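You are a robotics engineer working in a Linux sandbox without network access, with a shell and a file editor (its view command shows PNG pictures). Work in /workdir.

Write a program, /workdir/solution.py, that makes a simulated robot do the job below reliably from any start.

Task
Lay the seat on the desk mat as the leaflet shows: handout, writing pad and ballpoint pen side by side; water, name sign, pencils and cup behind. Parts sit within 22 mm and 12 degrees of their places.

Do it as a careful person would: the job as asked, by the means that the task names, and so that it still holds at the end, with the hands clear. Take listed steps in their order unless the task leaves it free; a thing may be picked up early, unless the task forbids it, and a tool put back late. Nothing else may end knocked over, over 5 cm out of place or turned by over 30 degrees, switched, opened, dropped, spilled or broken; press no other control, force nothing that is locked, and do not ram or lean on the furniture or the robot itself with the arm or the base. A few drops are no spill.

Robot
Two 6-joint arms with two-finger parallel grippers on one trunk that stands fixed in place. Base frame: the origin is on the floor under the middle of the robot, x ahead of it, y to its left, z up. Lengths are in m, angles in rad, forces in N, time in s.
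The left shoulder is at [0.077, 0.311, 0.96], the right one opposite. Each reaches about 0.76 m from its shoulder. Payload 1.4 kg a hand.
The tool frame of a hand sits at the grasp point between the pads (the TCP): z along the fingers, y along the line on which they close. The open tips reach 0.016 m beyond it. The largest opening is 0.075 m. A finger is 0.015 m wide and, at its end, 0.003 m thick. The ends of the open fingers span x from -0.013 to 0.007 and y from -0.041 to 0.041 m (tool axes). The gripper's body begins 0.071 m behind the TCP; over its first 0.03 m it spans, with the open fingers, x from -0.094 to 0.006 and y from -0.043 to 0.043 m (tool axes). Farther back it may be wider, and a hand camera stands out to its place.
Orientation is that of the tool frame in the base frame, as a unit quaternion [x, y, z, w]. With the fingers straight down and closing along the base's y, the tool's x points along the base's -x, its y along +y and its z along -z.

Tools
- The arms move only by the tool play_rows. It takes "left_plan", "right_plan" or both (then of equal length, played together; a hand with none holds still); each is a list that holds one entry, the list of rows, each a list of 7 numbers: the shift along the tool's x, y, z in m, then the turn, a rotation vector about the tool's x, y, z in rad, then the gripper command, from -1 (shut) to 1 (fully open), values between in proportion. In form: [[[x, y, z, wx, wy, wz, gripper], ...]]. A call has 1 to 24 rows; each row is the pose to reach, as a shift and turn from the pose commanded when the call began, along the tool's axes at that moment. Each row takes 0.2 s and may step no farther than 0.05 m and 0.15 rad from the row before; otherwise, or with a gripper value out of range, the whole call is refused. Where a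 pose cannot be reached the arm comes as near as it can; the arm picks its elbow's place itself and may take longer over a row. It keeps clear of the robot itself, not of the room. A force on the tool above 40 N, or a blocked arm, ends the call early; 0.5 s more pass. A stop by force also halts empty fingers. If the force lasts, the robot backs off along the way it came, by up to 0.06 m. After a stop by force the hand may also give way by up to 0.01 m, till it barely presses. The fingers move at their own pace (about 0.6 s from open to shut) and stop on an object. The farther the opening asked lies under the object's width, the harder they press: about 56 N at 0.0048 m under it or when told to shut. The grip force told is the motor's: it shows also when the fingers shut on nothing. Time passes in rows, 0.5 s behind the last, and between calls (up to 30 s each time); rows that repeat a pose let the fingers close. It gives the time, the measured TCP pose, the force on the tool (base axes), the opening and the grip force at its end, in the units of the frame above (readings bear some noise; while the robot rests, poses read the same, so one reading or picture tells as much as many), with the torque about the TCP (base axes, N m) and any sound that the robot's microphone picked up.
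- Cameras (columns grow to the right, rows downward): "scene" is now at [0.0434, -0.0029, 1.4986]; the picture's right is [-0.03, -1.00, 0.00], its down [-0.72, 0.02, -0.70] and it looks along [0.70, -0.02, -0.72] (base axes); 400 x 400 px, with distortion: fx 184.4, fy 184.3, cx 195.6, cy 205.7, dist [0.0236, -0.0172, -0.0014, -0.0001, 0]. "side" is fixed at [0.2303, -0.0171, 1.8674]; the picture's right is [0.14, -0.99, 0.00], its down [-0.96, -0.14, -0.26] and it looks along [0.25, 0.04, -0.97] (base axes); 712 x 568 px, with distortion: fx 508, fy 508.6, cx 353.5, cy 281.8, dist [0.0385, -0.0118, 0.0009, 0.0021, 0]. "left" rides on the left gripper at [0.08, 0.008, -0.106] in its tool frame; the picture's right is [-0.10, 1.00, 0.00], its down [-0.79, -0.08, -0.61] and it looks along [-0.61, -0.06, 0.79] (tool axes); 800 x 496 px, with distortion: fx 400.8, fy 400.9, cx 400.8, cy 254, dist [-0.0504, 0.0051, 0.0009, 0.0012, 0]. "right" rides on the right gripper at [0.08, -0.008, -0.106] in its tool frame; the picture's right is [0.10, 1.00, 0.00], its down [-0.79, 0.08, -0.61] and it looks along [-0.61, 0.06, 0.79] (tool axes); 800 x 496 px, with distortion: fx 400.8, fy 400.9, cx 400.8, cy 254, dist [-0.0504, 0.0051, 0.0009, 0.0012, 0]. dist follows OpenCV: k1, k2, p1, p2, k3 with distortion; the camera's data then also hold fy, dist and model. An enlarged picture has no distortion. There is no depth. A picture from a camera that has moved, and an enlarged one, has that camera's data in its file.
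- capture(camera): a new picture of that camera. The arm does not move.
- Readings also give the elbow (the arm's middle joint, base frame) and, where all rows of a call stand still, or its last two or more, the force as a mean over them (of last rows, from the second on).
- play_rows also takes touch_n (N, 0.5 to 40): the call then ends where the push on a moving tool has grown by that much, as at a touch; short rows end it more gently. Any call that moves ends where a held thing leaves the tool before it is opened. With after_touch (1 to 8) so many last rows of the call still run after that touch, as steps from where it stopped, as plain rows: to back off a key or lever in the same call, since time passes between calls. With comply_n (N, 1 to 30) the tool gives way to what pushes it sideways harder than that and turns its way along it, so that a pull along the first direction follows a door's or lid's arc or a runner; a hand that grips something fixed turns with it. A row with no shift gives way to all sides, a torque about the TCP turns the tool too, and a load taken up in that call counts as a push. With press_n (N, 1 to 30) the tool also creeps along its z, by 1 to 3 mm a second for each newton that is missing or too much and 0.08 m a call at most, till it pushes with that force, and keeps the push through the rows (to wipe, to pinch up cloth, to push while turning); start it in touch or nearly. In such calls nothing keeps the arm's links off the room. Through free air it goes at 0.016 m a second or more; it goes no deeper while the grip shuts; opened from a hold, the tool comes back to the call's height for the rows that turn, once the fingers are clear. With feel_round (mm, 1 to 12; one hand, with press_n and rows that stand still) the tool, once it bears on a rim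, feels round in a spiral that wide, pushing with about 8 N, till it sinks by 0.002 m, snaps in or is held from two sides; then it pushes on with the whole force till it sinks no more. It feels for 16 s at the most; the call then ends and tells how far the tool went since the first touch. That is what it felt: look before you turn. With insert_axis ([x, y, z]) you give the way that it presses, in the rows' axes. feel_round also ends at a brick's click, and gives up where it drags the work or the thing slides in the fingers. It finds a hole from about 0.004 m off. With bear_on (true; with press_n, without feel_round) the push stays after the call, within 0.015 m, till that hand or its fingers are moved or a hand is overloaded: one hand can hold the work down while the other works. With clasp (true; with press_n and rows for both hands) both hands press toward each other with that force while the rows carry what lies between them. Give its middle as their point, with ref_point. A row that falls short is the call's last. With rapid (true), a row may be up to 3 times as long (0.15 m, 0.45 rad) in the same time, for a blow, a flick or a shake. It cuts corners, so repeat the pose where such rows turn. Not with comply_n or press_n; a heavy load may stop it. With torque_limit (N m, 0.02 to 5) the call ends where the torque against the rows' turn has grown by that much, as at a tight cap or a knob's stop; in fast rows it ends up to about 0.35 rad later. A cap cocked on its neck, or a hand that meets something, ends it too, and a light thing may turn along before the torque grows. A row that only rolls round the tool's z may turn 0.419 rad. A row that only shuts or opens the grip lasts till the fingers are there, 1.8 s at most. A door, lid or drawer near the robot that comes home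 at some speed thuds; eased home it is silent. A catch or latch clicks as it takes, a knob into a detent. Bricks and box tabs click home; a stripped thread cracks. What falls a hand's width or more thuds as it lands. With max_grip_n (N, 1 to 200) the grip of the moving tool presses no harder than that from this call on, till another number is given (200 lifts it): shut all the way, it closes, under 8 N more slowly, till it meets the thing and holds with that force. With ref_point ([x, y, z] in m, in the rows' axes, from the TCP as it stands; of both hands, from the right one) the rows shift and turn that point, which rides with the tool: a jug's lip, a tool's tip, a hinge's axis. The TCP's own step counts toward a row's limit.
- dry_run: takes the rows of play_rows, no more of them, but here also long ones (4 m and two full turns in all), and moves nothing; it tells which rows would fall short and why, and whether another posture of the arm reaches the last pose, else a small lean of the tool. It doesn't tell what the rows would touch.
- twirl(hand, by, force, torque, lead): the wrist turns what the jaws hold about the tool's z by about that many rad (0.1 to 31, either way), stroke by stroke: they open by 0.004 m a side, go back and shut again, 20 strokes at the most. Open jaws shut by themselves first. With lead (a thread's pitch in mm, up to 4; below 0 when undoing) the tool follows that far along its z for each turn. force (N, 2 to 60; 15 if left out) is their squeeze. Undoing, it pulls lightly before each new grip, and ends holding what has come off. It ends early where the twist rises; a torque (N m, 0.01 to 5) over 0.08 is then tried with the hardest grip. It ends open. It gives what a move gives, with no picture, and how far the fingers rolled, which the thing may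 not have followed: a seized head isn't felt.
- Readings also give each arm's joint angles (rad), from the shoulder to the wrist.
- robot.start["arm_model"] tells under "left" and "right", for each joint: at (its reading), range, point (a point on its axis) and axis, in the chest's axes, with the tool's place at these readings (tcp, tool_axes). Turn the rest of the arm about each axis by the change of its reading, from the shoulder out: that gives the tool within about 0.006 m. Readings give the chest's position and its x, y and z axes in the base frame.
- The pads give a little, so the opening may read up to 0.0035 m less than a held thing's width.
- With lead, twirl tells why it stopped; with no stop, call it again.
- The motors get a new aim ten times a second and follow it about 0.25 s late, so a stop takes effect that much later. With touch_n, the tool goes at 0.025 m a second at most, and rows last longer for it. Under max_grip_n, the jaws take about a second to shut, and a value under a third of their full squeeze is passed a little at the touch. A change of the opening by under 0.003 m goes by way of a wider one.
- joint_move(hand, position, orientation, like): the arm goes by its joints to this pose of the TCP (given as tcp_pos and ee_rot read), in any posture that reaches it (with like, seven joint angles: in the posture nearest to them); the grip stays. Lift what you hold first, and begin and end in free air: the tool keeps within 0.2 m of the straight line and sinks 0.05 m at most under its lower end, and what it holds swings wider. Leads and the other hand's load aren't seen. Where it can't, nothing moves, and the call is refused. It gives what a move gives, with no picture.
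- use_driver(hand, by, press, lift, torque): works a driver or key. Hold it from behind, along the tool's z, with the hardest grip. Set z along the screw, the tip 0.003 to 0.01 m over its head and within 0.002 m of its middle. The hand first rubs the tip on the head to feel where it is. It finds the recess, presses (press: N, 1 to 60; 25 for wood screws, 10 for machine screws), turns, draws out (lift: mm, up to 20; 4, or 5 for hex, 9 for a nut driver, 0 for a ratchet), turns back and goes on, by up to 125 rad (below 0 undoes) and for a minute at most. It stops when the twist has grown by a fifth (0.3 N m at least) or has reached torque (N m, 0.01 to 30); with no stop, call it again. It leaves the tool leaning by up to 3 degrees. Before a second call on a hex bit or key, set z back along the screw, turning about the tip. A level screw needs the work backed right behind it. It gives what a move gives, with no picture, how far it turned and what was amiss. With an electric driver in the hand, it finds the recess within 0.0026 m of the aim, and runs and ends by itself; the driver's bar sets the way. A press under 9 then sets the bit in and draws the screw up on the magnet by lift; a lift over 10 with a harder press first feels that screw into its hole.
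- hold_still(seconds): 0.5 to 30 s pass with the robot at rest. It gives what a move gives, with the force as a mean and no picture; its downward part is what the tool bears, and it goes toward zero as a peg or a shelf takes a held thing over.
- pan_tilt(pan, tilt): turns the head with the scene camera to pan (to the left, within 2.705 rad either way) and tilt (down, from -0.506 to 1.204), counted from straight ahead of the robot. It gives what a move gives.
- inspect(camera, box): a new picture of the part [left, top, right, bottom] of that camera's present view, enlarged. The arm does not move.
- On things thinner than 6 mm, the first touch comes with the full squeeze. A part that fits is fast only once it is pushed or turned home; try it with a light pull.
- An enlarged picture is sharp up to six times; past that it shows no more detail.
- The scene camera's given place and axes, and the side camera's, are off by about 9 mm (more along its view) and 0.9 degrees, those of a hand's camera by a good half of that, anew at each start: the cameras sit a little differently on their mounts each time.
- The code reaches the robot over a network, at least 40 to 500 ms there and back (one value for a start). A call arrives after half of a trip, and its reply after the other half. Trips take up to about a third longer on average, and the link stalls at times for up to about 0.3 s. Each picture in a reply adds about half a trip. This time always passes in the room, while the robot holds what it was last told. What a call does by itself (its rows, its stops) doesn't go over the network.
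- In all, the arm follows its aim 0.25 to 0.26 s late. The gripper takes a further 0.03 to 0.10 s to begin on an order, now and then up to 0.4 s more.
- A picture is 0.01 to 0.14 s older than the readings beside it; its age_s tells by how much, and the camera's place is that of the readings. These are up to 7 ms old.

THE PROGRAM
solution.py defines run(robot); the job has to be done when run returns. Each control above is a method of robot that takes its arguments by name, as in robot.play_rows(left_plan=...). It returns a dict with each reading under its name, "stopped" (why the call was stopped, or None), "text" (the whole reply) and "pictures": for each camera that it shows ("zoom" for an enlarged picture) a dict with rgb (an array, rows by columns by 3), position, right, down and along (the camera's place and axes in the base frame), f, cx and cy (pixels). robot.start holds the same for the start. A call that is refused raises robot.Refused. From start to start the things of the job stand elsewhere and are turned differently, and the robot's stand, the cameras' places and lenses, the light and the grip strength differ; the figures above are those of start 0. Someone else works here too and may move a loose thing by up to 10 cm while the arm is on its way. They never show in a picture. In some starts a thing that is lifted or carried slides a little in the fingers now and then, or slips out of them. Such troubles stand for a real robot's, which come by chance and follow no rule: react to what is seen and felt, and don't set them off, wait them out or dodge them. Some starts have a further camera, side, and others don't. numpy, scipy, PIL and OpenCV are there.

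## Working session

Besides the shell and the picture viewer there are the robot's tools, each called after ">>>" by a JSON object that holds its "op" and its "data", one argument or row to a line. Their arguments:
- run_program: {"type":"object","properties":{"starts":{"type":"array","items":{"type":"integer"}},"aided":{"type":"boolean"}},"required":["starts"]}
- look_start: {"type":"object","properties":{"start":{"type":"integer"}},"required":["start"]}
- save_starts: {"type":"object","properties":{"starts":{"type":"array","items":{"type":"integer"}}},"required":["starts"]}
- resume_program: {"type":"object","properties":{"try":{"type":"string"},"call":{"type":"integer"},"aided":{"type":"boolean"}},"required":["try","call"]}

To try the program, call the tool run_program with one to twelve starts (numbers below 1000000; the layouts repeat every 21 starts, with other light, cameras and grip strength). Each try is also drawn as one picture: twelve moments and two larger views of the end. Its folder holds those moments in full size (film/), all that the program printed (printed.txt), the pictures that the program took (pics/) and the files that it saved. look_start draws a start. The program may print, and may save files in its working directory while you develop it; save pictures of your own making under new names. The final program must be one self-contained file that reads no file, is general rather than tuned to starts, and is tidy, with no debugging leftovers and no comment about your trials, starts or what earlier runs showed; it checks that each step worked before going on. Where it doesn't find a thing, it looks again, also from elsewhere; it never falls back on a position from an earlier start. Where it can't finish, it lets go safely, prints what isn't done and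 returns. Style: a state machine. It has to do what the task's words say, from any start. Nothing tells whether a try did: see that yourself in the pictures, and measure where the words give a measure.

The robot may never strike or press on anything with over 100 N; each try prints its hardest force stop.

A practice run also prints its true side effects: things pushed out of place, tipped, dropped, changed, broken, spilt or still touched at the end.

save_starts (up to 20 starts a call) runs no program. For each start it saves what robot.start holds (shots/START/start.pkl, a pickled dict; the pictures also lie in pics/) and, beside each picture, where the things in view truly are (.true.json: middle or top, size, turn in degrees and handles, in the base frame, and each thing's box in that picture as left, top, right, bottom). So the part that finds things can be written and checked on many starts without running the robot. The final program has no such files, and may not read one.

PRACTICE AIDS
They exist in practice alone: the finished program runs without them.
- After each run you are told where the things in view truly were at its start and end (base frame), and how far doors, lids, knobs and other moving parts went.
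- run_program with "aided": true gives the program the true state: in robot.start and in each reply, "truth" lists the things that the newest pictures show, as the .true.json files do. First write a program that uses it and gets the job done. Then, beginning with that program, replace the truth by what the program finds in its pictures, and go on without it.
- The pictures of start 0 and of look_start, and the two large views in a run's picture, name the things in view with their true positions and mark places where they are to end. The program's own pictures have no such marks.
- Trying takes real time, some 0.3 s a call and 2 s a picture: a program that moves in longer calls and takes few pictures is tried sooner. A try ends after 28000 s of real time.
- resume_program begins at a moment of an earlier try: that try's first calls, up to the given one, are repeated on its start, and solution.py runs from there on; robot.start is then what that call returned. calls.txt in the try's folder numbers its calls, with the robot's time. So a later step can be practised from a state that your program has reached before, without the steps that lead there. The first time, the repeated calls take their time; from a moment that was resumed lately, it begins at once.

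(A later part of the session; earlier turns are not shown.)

View /workdir/pics/a.png

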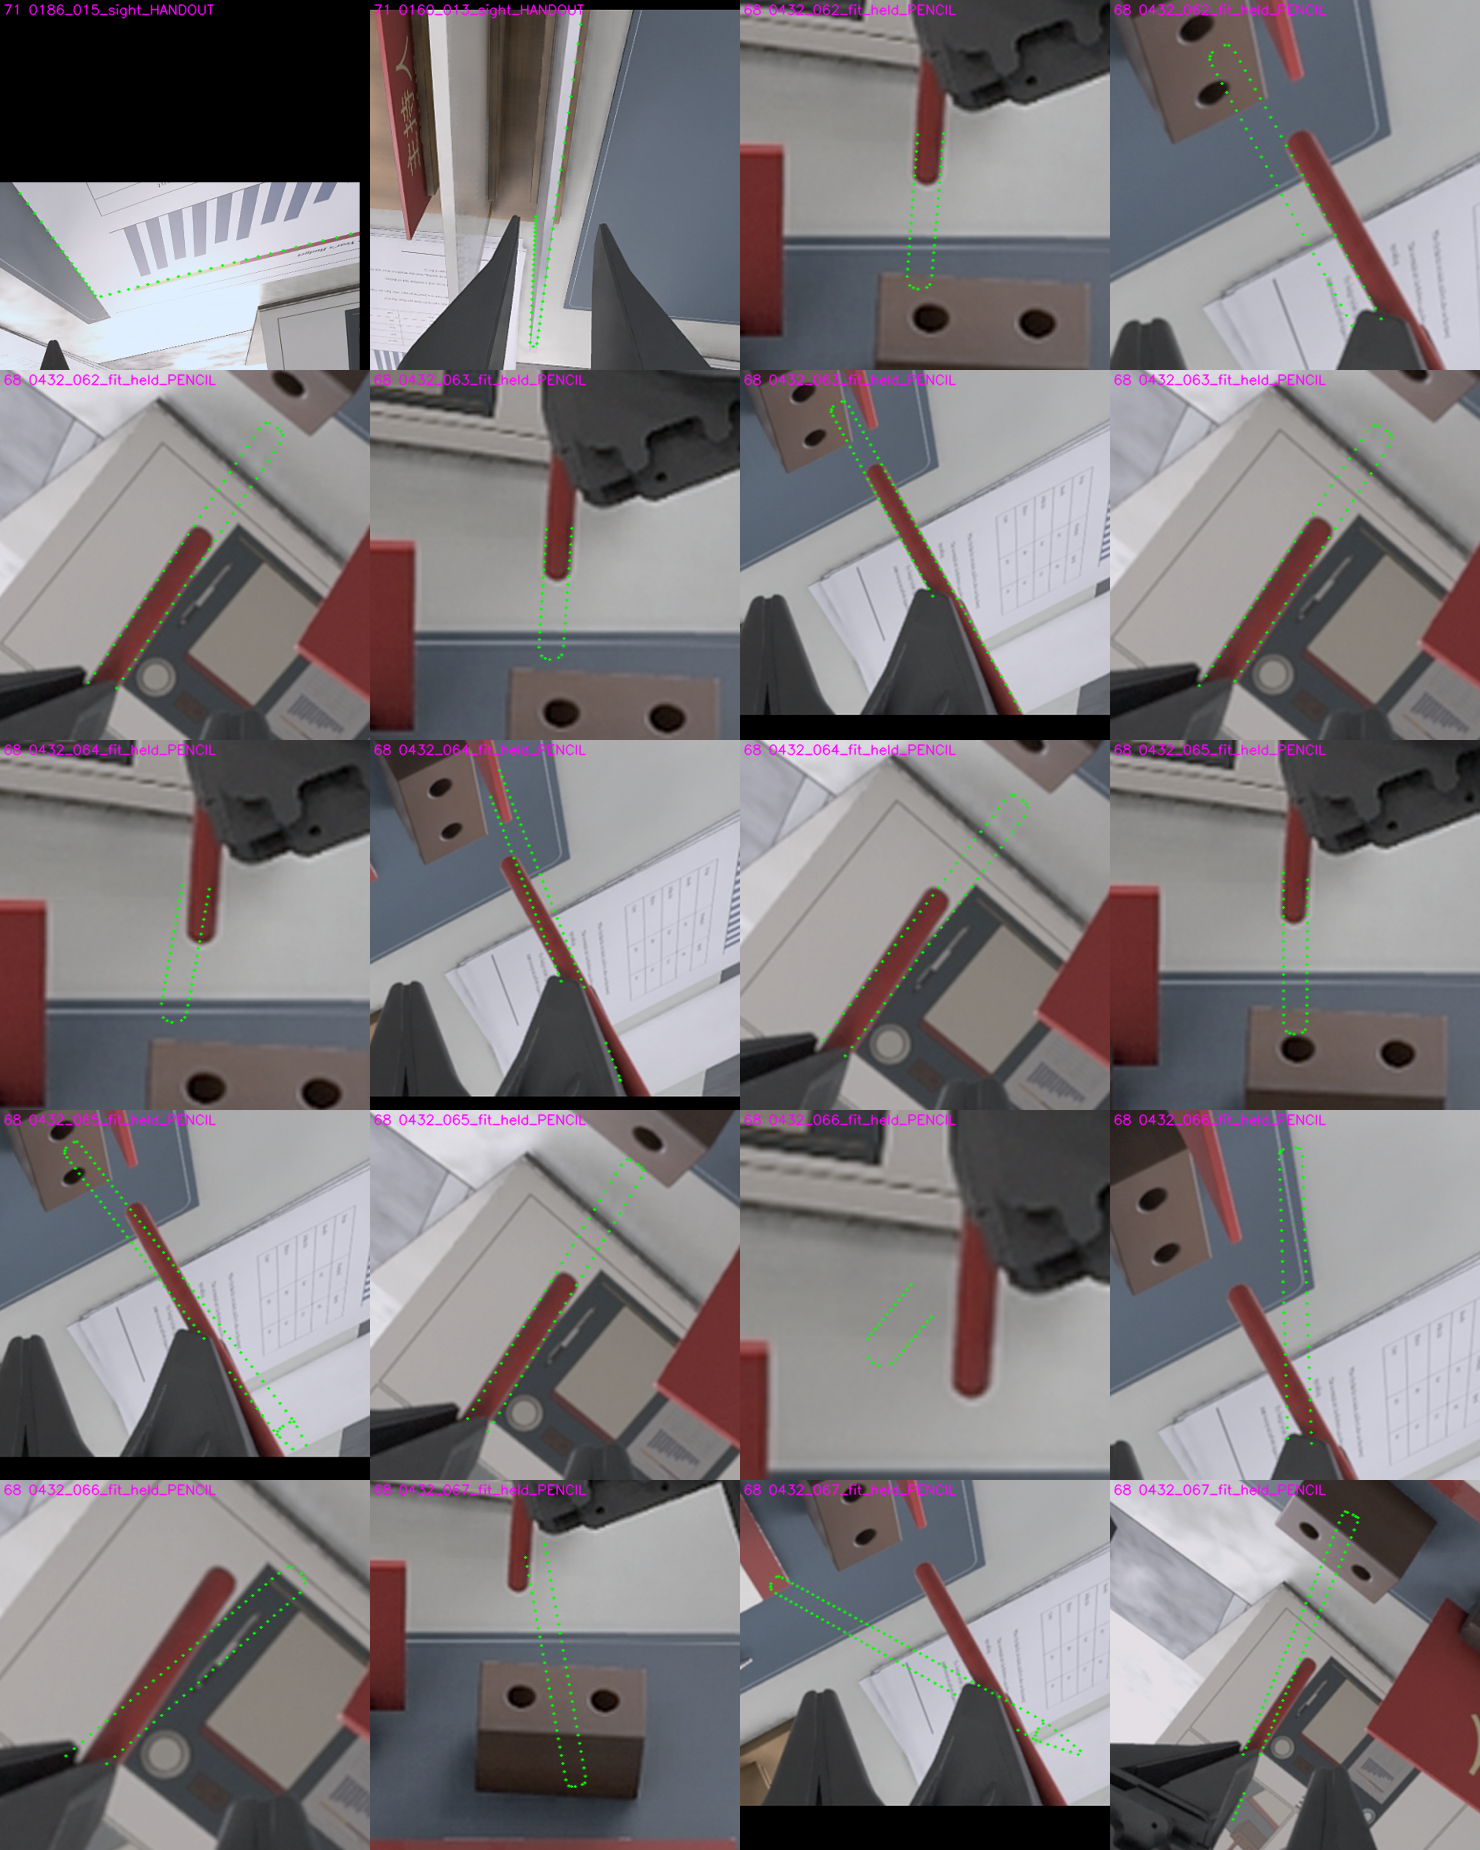

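```bash
cd /workdir && wc -l src/*.py && cat src/80_job.py
```

```text
   152 src/10_base.py
   100 src/20_shapes.py
   301 src/30_vision.py
   194 src/40_arm.py
   129 src/50_eyes.py
   278 src/60_things.py
   535 src/70_planner.py
   397 src/80_job.py
  2086 total
# ---------------------------------------------------------------- the job

HEAD_POSES = [(0.0, 1.05), (0.12, 0.95), (-0.12, 1.15)]
SEARCH_POINTS = grid([-0.08, 0.12], [-0.55, -0.3, 0.0, 0.3], [0.0])
MOST_ATTEMPTS, MOST_SETBACKS = 9, 25
SLIDE = np.array([0.012, 0, 0.012, 0, 0.2, 0])      # how far a thing may have slid in the fingers
BEARING = 3.5 * MM                                  # a lag that only contact explains


class State(Enum):
    SET_UP = auto()
    CALIBRATE = auto()
    LOOK = auto()
    SEARCH = auto()
    CHOOSE = auto()
    PICK = auto()
    CARRY = auto()
    SET_DOWN = auto()
    LAY = auto()
    INSERT = auto()
    HAND_OVER = auto()
    PUSH = auto()
    WITHDRAW = auto()
    RECOVER = auto()
    REDIRECT = auto()
    GIVE_UP = auto()
    DONE = auto()


def tour(postures, start, count):
    """So many postures that differ as much as can be, each followed by the nearest."""
    chosen = [0][:len(postures)]
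    while 0 < len(chosen) < count:
        chosen.append(norm(postures[:, None] - postures[chosen]).min(1).argmax())
    while chosen:
        start = postures[chosen.pop(np.abs(postures[chosen] - start).max(1).argmin())]
        yield start


class Job:
    """The state machine: each state is a method that returns the next one."""

    def __init__(self, robot):
        self.arms = [Arm(robot, name) for name in ("left", "right")]
        self.eyes, self.world = Eyes(robot, self.arms), World()
        self.planner = self.step = None
        self.unseen, self.wanted, self.held, self.calibrated = [], [], [], []

    def run(self):
        state, setbacks = State.SET_UP, 0
        while state is not State.DONE:
            try:
                state = getattr(self, state.name.lower())()
            except Setback as setback:
                print(f"{state.name}: {setback}")
                setbacks += 1
                if state in (State.SET_UP, State.GIVE_UP):
                    state = State.DONE
                else:
                    state = State.RECOVER if setbacks < MOST_SETBACKS else State.GIVE_UP
        undone = [part.name for part in self.world.parts if not self.is_laid(part)]
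        print(f"Not done: {', '.join(undone)}." if undone else "The seat is laid.")

    # ---- what the states share

    def is_laid(self, part, limits=WELL):
        if part.pose is None or part in self.unseen or any(move.thing is part for move in self.held):
            return False
        return part.berth in part.seats if part.seats else part.berth is None and part.is_within(*limits)

    def is_ready(self, part):
        """Whether the job can go on past this part. The foot may stand roughly until the plate is in it."""
        if part.shape is FOOT and part.set_down:
            return self.is_laid(part, SQUARELY if self.world.riders(part) else ROUGHLY)
        return self.is_laid(part, WELL if part.set_down or part.is_sheet else SQUARELY)

    def to_do(self):
        parts = []
        for part in self.world.parts:
            has_host = all(seat.host in parts or self.is_ready(seat.host) for seat in part.seats)
            if has_host and part.attempts < MOST_ATTEMPTS and not self.is_ready(part):
                parts.append(part)
        return parts

    def other(self, arm):
        return self.arms[arm is self.arms[0]]

    def free_arms(self):
        return [arm for arm in self.arms if all(move.arm is not arm for move in self.held)]

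    def travel(self, arm, goal):
        """Take the arm, with what it holds, to these joint angles."""
        balls, carried = hand_balls(max(arm.opening, arm.gap)), []
        for move in (move for move in self.held if move.arm is arm):
            carried.append(move.thing)
            balls = np.vstack([balls, np.insert(carry(inv(move.hold), move.thing.shape.cloud), 3, 0, axis=1)])
        if np.abs(goal - arm.aim).max() > 0.02:
            route = self.planner.route(arm, goal, balls, self.planner.obstacles(arm, *carried), bool(carried))
            arm.follow(route, 0.7 if carried else 1)
        shift, angle = apart(arm.tool, arm.tool_at(arm.aim))
        if not carried and (shift > 5 * MM or angle > 1.5 * DEG):
            arm.anchor()

    def sight(self, thing, view):
        """Fit the thing in a view whose camera may be some millimetres off."""
        frame = pose(thing.middle, view.camera[:3, :3])
        return fit_shape(thing.shape, thing.pose, [view], self.world.solids(thing), frame,
                         (0.012, 0.012, 0, 0, 0, 0), np.repeat([1 * MM, 0.006], 3))

    def approach(self, arm, thing, hover):
        """Go near the thing, see that it is still there, and return by how much the hand finds it shifted."""
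        self.travel(arm, arm.solve(hover))
        fit = self.sight(thing, self.eyes.hand_view(arm))
        if fit.edges >= 0.5:
            return fit.pose @ inv(thing.pose)
        if not thing.berth and fit.seen > 0.15 and fit.colour < 0.7:
            raise Setback(f"the {thing.name} is no longer where it was")
        return np.eye(4)

    def fit_held(self, move, views, search, sigma):
        """Find the held thing in the views, and from that how it sits in the fingers. Tell how well it was seen."""
        thing, tool = move.thing, move.arm.tool
        thing.pose = tool @ inv(move.hold)
        others = self.world.solids(thing)
        best = fit_shape(thing.shape, thing.pose, views, others, tool, np.zeros(6), sigma)
        for swing in (0, -0.35, 0.35, -0.7, 0.7):
            fit = fit_shape(thing.shape, tool @ turn("y", swing) @ inv(move.hold), views, others, tool, search, sigma)
            if fit.quality > max(best.quality + 0.08, SURE if swing else 0):
                best = fit
            if best.quality > FOUND:
                break
        if best.quality > GLIMPSED:
            turned_by = apart(thing.pose, best.pose)[1]
            thing.pose, move.hold = best.pose, inv(best.pose) @ tool
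            if turned_by > 11 * DEG:
                raise Setback(f"the {thing.name} has turned in the fingers")
        return best.quality

    def line_up(self, move, posts):
        """See the held thing together with its host from all sides, and return by how much it was misjudged."""
        arm, watcher, host = move.arm, self.other(move.arm), move.end.berth.host
        expected = move.thing.pose = arm.tool @ inv(move.hold)
        views = [self.eyes.hand_view(arm), self.eyes.scene_view(carry(move.end.pose, move.thing.shape.cloud))]
        for q in posts:
            watcher.opening = 0.0
            self.travel(watcher, q)
            views.append(self.eyes.hand_view(watcher, expected[:3, 3]))
        fits = [self.sight(host, view) for view in views]
        for view, fit in zip(views, fits):
            view.camera = host.pose @ inv(fit.pose) @ view.camera
        views = [view for view, fit in zip(views, fits) if fit.quality > GLIMPSED and fit.seen > 0.25]
        if not views:
            raise Setback(f"the {host.name} is no longer where it was")
        quality = self.fit_held(move, views, SLIDE + [0, 4 * MM, 0, 0, 0, 0], np.repeat([2 * MM, 0.02], 3))
        if quality < FOUND and move.thing.shape is PENCIL:
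            raise Setback(f"the {move.thing.name} is not to be seen over the {host.name}")
        return apart(expected, move.thing.pose)[0]

    def enter(self, move):
        """Feel the held thing into the berth's mouth and let it down. Tell whether it went in."""
        arm = move.arm
        for _ in range(3):
            arm.move(move.over_mouth(3 * MM), pace=0.1)
            arm.move(move.over_mouth(-7 * MM), pace=0.04)
            if arm.lag < BEARING:
                arm.move(move.over_mouth(2.5 * MM - move.end.berth.depth), pace=0.06)
                if arm.lag < 1.5 * BEARING:
                    return True
        return False

    def let_go(self, move):
        move.arm.open(move.release)
        self.held.remove(move)
        move.arm.move(hovering(move.arm.tool))

    def leave(self, move, T):
        """Note that the thing is left at this pose."""
        move.thing.pose, move.thing.berth, move.thing.set_down = T, move.end.berth, move.end.kind is Kind.PLACE

    # ---- the states

    def set_up(self):
        for arm in self.arms:
            arm.follow([REST])
            arm.anchor()
        if not any(self.eyes.find_mat(pan, tilt) for pan, tilt in HEAD_POSES):
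            raise Setback("the desk mat is not in sight")
        self.planner = Planner(self.world, self.arms, self.eyes.stand)
        self.unseen = self.world.survey(self.eyes.scene_view())
        return State.CALIBRATE

    def calibrate(self):
        arm = self.arms[len(self.calibrated)]
        calibration = self.eyes.calibrations[arm]
        arm.open(WIDEST)
        fingertips = self.eyes.capture(arm.name)
        postures, _ = self.planner.viewpoints(arm, np.zeros(3), (0.3, 0.48), 0.19, 10 * DEG)
        for q in tour(postures, arm.q, 9):
            arm.opening = 0.0
            self.travel(arm, q)
            arm.rest()
            calibration.sight_mat(self.eyes.capture(arm.name), self.world.solids())
            if calibration.sightings and not calibration.sight_fingertips(fingertips):
                arm.open(WIDEST, rows=5)
                fingertips = self.eyes.capture(arm.name)
        if not calibration.is_sound():
            raise Setback(f"the {arm.name} hand's pictures of the mat do not agree")
        self.calibrated.append(arm)
        return State.WITHDRAW

    def look(self):
        self.unseen = self.world.survey(self.eyes.scene_view(), [move.thing for move in self.held])
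        return State.REDIRECT if self.held else State.CHOOSE

    def search(self):
        """Look for the wanted things with the hands' cameras: where they were, then all over the table."""
        for thing in self.wanted:
            thing.attempts += 1
        for point in [thing.middle for thing in self.wanted if thing.pose is not None] + list(SEARCH_POINTS):
            arm = min(self.arms, key=lambda arm: norm(arm.foot[:3, 3] - point))
            postures, eyes = self.planner.viewpoints(arm, point, (0.25, 0.4), 0.17, 15 * DEG)
            if len(postures):
                self.travel(self.other(arm), REST)
                arm.opening = 0.0
                self.travel(arm, postures[np.argmax(unit(eyes[:12] - point)[:, 2])])
                view = self.eyes.hand_view(arm)
                self.unseen = [thing for thing in self.unseen if self.world.find(thing, view) <= FOUND]
            if not set(self.wanted) & set(self.unseen):
                break
        for thing in set(self.wanted) & set(self.unseen):
            thing.attempts += MOST_ATTEMPTS // 2
        for arm in self.arms:
            self.travel(arm, REST)
        return State.CHOOSE

    def choose(self):
        to_do = self.to_do()
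        if not to_do:
            return State.DONE
        self.wanted = [thing for thing in self.unseen if thing is to_do[0] or (thing.pose is None and not thing.attempts)]
        if self.wanted:
            return State.SEARCH
        self.step = self.planner.next_step(to_do)
        if not self.step or self.step.thing.attempts > MOST_ATTEMPTS:
            to_do[0].attempts += MOST_ATTEMPTS // 2
            return State.LOOK
        self.step.thing.attempts += 1
        return State.PUSH if isinstance(self.step, Push) else State.PICK

    def pick(self):
        move = self.step
        arm, thing = move.arm, move.thing
        arm.opening = move.grips.opening
        tool = self.approach(arm, thing, hovering(thing.pose @ move.hold)) @ thing.pose @ move.hold
        arm.move(hovering(tool, 0.035))
        arm.move(tool, pace=0.15)
        if arm.lag < 1.5 * BEARING:
            arm.shut(thing.squeeze, thing.least_gap)
        if not move.is_gripped():
            arm.open(move.grips.opening)
            arm.move(hovering(tool))
            raise Setback(f"the fingers missed the {thing.name}")
        self.held.append(move)
        for giver in self.held[:-1]:
            self.let_go(giver)
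            self.travel(giver.arm, REST)
        thing.berth = None
        arm.move(raised(tool, move.start.lift), pace=0.25)
        return State.CARRY

    def carry(self):
        move = self.step
        arm, thing = move.arm, move.thing
        lift = 0 if move.end.kind is Kind.AIR else move.end.lift
        self.travel(arm, arm.solve(raised(move.end.pose @ move.hold, lift)))
        if not move.is_gripped():
            raise Setback(f"the {thing.name} has left the fingers")
        if move.end.berth:
            return State.INSERT
        if thing.is_sheet or thing.shape is PLATE:
            view = self.eyes.scene_view(carry(arm.tool @ inv(move.hold), thing.shape.cloud))
        else:
            view = self.eyes.hand_view(arm)
        self.fit_held(move, [view], SLIDE, (2 * MM, 0.3 * MM, 2 * MM, 0.005, 0.05, 0.005))
        if move.end.kind is Kind.AIR:
            return State.HAND_OVER
        return State.LAY if thing.is_sheet else State.SET_DOWN

    def set_down(self):
        move = self.step
        tool = move.end.pose @ move.hold
        move.arm.move(raised(tool, 10 * MM))
        move.arm.move(raised(tool, -0.5 * MM), pace=0.08)
        self.leave(move, self.world.rested(move.thing, move.end.pose))
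        self.let_go(move)
        return State.WITHDRAW

    def lay(self):
        move = self.step
        arm, tool = move.arm, move.end.pose @ move.hold
        arm.move(raised(tool, 8 * MM))
        arm.move(raised(tool, -MM), pace=0.1)
        arm.open(WIDEST, rows=8)
        self.held.remove(move)
        self.leave(move, tipped_up(move.end.pose, -LAY_ANGLE))
        for T in shedding(move.end.pose, tool):
            arm.move(T, pace=0.2)
        arm.move(raised(arm.tool, 0.04))
        return State.WITHDRAW

    def insert(self):
        move = self.step
        move.arm.move(move.over_mouth(12 * MM), pace=0.2)
        posts = [] if move.thing.shape is PLATE else self.planner.watching_posts(self.other(move.arm), move.thing, move.end.berth)
        for _ in range(5):
            if self.line_up(move, posts) < 4 * MM and self.enter(move):
                self.leave(move, move.end.pose)
                self.let_go(move)
                return State.WITHDRAW
            move.arm.move(move.over_mouth(6 * MM), pace=0.1)
            posts.reverse()
        raise Setback(f"the {move.thing.name} does not go into the {move.end.berth.host.name}")

    def hand_over(self):
        giver = self.step
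        self.step = self.planner.plan(giver.thing, [], keep_clear=giver.keep_clear, hands=[(self.other(giver.arm), giver.grips)])
        if not self.step:
            raise Setback(f"the other hand cannot take the {giver.thing.name}")
        return State.PICK

    def push(self):
        push = self.step
        arm, thing = push.arm, push.thing
        arm.opening = push.opening
        start, end = self.approach(arm, thing, raised(push.start, 0.04)) @ np.array([push.start, push.end])
        arm.move(raised(start, 0.03), start, pace=0.15)
        if arm.lag > BEARING:
            raise Setback(f"the fingers came down on something beside the {thing.name}")
        arm.move(end, pace=0.08)
        shift = (end - start)[:3, 3]
        back = pose(-8 * MM * unit(shift))
        arm.move(back @ end, hovering(back @ end), pace=0.25)
        for part in (thing, *self.world.riders(thing)):
            part.pose = pose(0.4 * shift) @ part.pose
        return State.WITHDRAW

    def withdraw(self):
        for arm in self.free_arms():
            self.travel(arm, REST)
        return State.LOOK if len(self.calibrated) == len(self.arms) else State.CALIBRATE

    def recover(self):
        """Find out what is still held, and lift the hands clear of whatever may have fallen."""
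        for arm in self.arms:
            arm.rest()
        for move in self.held:
            move.thing.pose, move.thing.berth = self.world.rested(move.thing, move.arm.tool @ inv(move.hold)), None
        self.held = [move for move in self.held if move.is_gripped()]
        for giver in self.held[:-1]:
            self.let_go(giver)
        for arm in self.arms:
            if arm.tool[2, 3] < 0.16:
                arm.move(raised(arm.tool, 0.05), pace=0.25)
            arm.anchor()
        for move in self.held:
            move.thing.pose = move.arm.tool @ inv(move.hold)
        return State.WITHDRAW

    def redirect(self):
        """Choose anew where the held thing goes: aside, if its host has been moved."""
        move = self.held[0]
        thing = move.thing
        thing.attempts += 1
        astray = [seat.host for seat in thing.seats if not seat.host.is_within(*(ROUGHLY if thing.shape is PLATE else WELL))]
        keep_clear = [*move.keep_clear, *(solid for host in astray for solid in host.solids(host.place))]
        as_held = replace(move.grips, tools=move.hold[None], costs=np.zeros(1))
        self.step = self.planner.plan(thing, [], keep_clear=keep_clear, hands=[(move.arm, as_held)], in_hand=True)
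        if not self.step or thing.attempts > MOST_ATTEMPTS:
            return State.GIVE_UP
        self.held = [self.step]
        return State.CARRY

    def give_up(self):
        """Let down what is held till it nearly touches, let go of it, and take the arms away."""
        for move in list(self.held):
            arm, drops = move.arm, np.arange(0, 0.3, 3 * MM)
            balls = np.vstack([hand_balls(move.release), np.insert(carry(inv(move.hold), move.thing.shape.cloud), 3, 0, axis=1)])
            gaps = clearance(carry(raised(arm.tool, -drops), balls[:, :3]), balls[:, 3], self.planner.obstacles(arm, move.thing))
            arm.move(raised(arm.tool, -drops[np.argmax(gaps < 3 * MM)]), pace=0.2)
            self.unseen.append(move.thing)
            self.let_go(move)
        self.withdraw()
        return State.DONE


def run(robot):
    Job(robot).run()
```

```bash
cd /workdir && cat src/50_eyes.py
```

```text
# ---------------------------------------------------------------- the cameras

WORK_AREA = np.array([(-0.21, -0.68, 0.0), (0.25, 0.44, 0.14)])
TILE = 66


def fingertip_shape():
    shape = Shape(fingers(WIDEST, *FINGER_SECTIONS[:2]), spacing=0.8 * MM, creases=False)
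    outer = shape.edge[:, 2] > (FINGER_SECTIONS[1][0] + 0.5) * MM
    for name in ("edge", "tangent", "face_a", "face_b", "sharp", "edge_colour"):
        setattr(shape, name, getattr(shape, name)[outer])
    return shape


def whitener(information, shift, angle):
    """The matrix that turns a fit's pose error into standard deviations, which are at least those given."""
    spread = np.linalg.inv(information + np.eye(6)) + np.diag(np.repeat([shift, angle], 3) ** 2)
    return np.linalg.cholesky(np.linalg.inv(spread)).T


class Eyes:
    """Takes pictures and gives them as views of the world."""

    def __init__(self, robot, arms):
        self.robot, self.arms = robot, arms
        self.stand = self.overview = self.table_colour = None
        self.calibrations = {}

    def capture(self, camera):
        return self.robot.capture(camera=camera)["pictures"][camera]

    def enlarge(self, camera, corner, size):
        frame = [int(value) for value in (*corner, *(corner + size))]
        return self.robot.inspect(camera=camera, box=frame)["pictures"]["zoom"]

    def find_mat(self, pan, tilt):
        """Turn the head, and fix the world frame and the scene camera on the mat."""
        self.robot.pan_tilt(pan=pan, tilt=tilt)
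        self.robot.hold_still(seconds=0.5)
        picture = self.capture("scene")
        view = View(picture, stated_camera(picture))
        mat = pose((0.5, 0, 0.75))
        for step, counts in ((0.02, (10, 15, 2, 2)), (0.005, (5, 5, 4, 3))):
            shifts = grid(*[np.arange(-count, count + 1) for count in counts]) * step * [1, 1, 2, 5]
            mat = likeliest_mat(view, mat @ pose(shifts[:, :3]) @ turn("z", shifts[:, 3]), 0.8 * step)
        camera = inv(mat) @ view.camera
        self.table_colour = table_colour(picture, camera)
        self.overview = View(picture, camera, self.table_colour)
        close = self.scene_view(mat_border(30 * MM))
        locate_camera(close, [], 3 * DEG)
        fit = locate_camera(close, [], 0)
        self.overview.camera = close.camera
        mat = view.camera @ inv(close.camera)
        self.stand = inv(pose(mat[:3, 3]) @ turn("z", yaw_of(mat)))
        for arm in self.arms:
            arm.foot = self.stand @ arm.foot_on_robot
            self.calibrations[arm] = Calibration(arm)
        return fit.edges > 0.6 and fit.seen > 0.7

    def scene_view(self, points=None):
        """An enlarged view from the head that holds the points, or the whole work area."""
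        if points is None:
            points = grid(*[np.linspace(low, high, count) for low, high, count in zip(*WORK_AREA, (9, 20, 2))])
        pixels = np.clip(self.overview.project(points), 0, self.overview.size - 1)
        low, high = pixels.min(0), pixels.max(0)
        origin = (low + high - ((high - low) // TILE + 1) * TILE) / 2
        corners = np.clip(origin + np.unique((pixels - origin) // TILE, axis=0) * TILE, 0, self.overview.size - TILE - 2)
        picture = stitch([self.enlarge("scene", corner, TILE + 2) for corner in corners])
        return View(picture, self.overview.camera, self.table_colour, [s for arm in self.arms for s in arm.solids()])

    def hand_view(self, arm, about=None):
        """The view of a hand's camera, enlarged twice about a point if one is given."""
        arm.rest()
        blockers = arm.solids()[:6] + [s for other in self.arms if other is not arm for s in other.solids()]
        if about is None:
            picture = self.capture(arm.name)
        else:
            lens = View(self.robot.start["pictures"][arm.name], arm.tool @ arm.mount)
            picture = self.enlarge(arm.name, np.clip(lens.project(about) - lens.size / 4, 0, lens.size / 2), lens.size / 2)
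        return View(picture, arm.tool @ arm.mount, arm.table_colour, blockers)


class Calibration:
    """How an arm and its camera truly stand, from pictures of its fingertips and of the mat."""

    SPREAD = np.repeat([0.015, 0.006, 0.035, 0.035, 0.02, 0.02, 0.01, 0.01], 3)

    def __init__(self, arm):
        self.arm, self.foot, self.mount = arm, arm.foot, arm.mount
        self.mount_weight, self.sightings, self.knows_fingertips = np.eye(6) / 0.006, [], False

    def sight_fingertips(self, picture):
        """Fix the camera on the hand from a picture of the open fingers, and tell whether that is done."""
        if not self.knows_fingertips:
            view = View(picture, self.mount, self.arm.table_colour)
            fit = fit_shape(fingertip_shape(), np.eye(4), [view], [], view.camera, [0.018] * 3 + [0] * 3, [0.006] * 6)
            if fit.edges > 0.8:
                self.mount, self.knows_fingertips = inv(fit.pose) @ view.camera, True
                self.mount_weight = whitener(fit.information + np.eye(6) / 0.008 ** 2, 1e-4, 1e-4)
                self.update()
        return self.knows_fingertips

    def sight_mat(self, picture, others):
        arm, known = self.arm, len(self.sightings)
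        view = View(picture, arm.tool @ arm.mount, arm.table_colour, arm.solids()[:6])
        locate_camera(view, others, (9 if known < 3 else 4) * DEG)
        fit = locate_camera(view, others, 0)
        if fit.edges > 0.85 and fit.seen > 0.3:
            arm.table_colour = (known * arm.table_colour + table_colour(picture, view.camera)) / (known + 1)
            self.sightings.append((arm.q, view.camera, whitener(fit.information, 0.5 * MM, 0.001)))
            self.update()

    def misses(self, scaled):
        arm = self.arm
        foot, arm.offset, arm.sag, mount = (scaled * self.SPREAD).reshape(4, 6)
        arm.foot, arm.mount = self.foot @ from_twist(foot), self.mount @ from_twist(mount)
        return np.array([self.mount_weight @ mount] + [weight @ to_twist(inv(camera) @ arm.tool_at(q) @ arm.mount)
                                                       for q, camera, weight in self.sightings])

    def update(self):
        """Fit the arm's model to the sightings, and tell how many of them agree with it."""
        scaled = np.zeros(len(self.SPREAD))
        for loss in ("soft_l1", "cauchy"):
            scaled = least_squares(lambda x: np.r_[x, self.misses(x).ravel()], scaled, loss=loss, f_scale=2.5,
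                                   max_nfev=12).x
        return np.sum(norm(self.misses(scaled)[1:]) < 7)

    def is_sound(self):
        return self.knows_fingertips and self.update() >= 6
```

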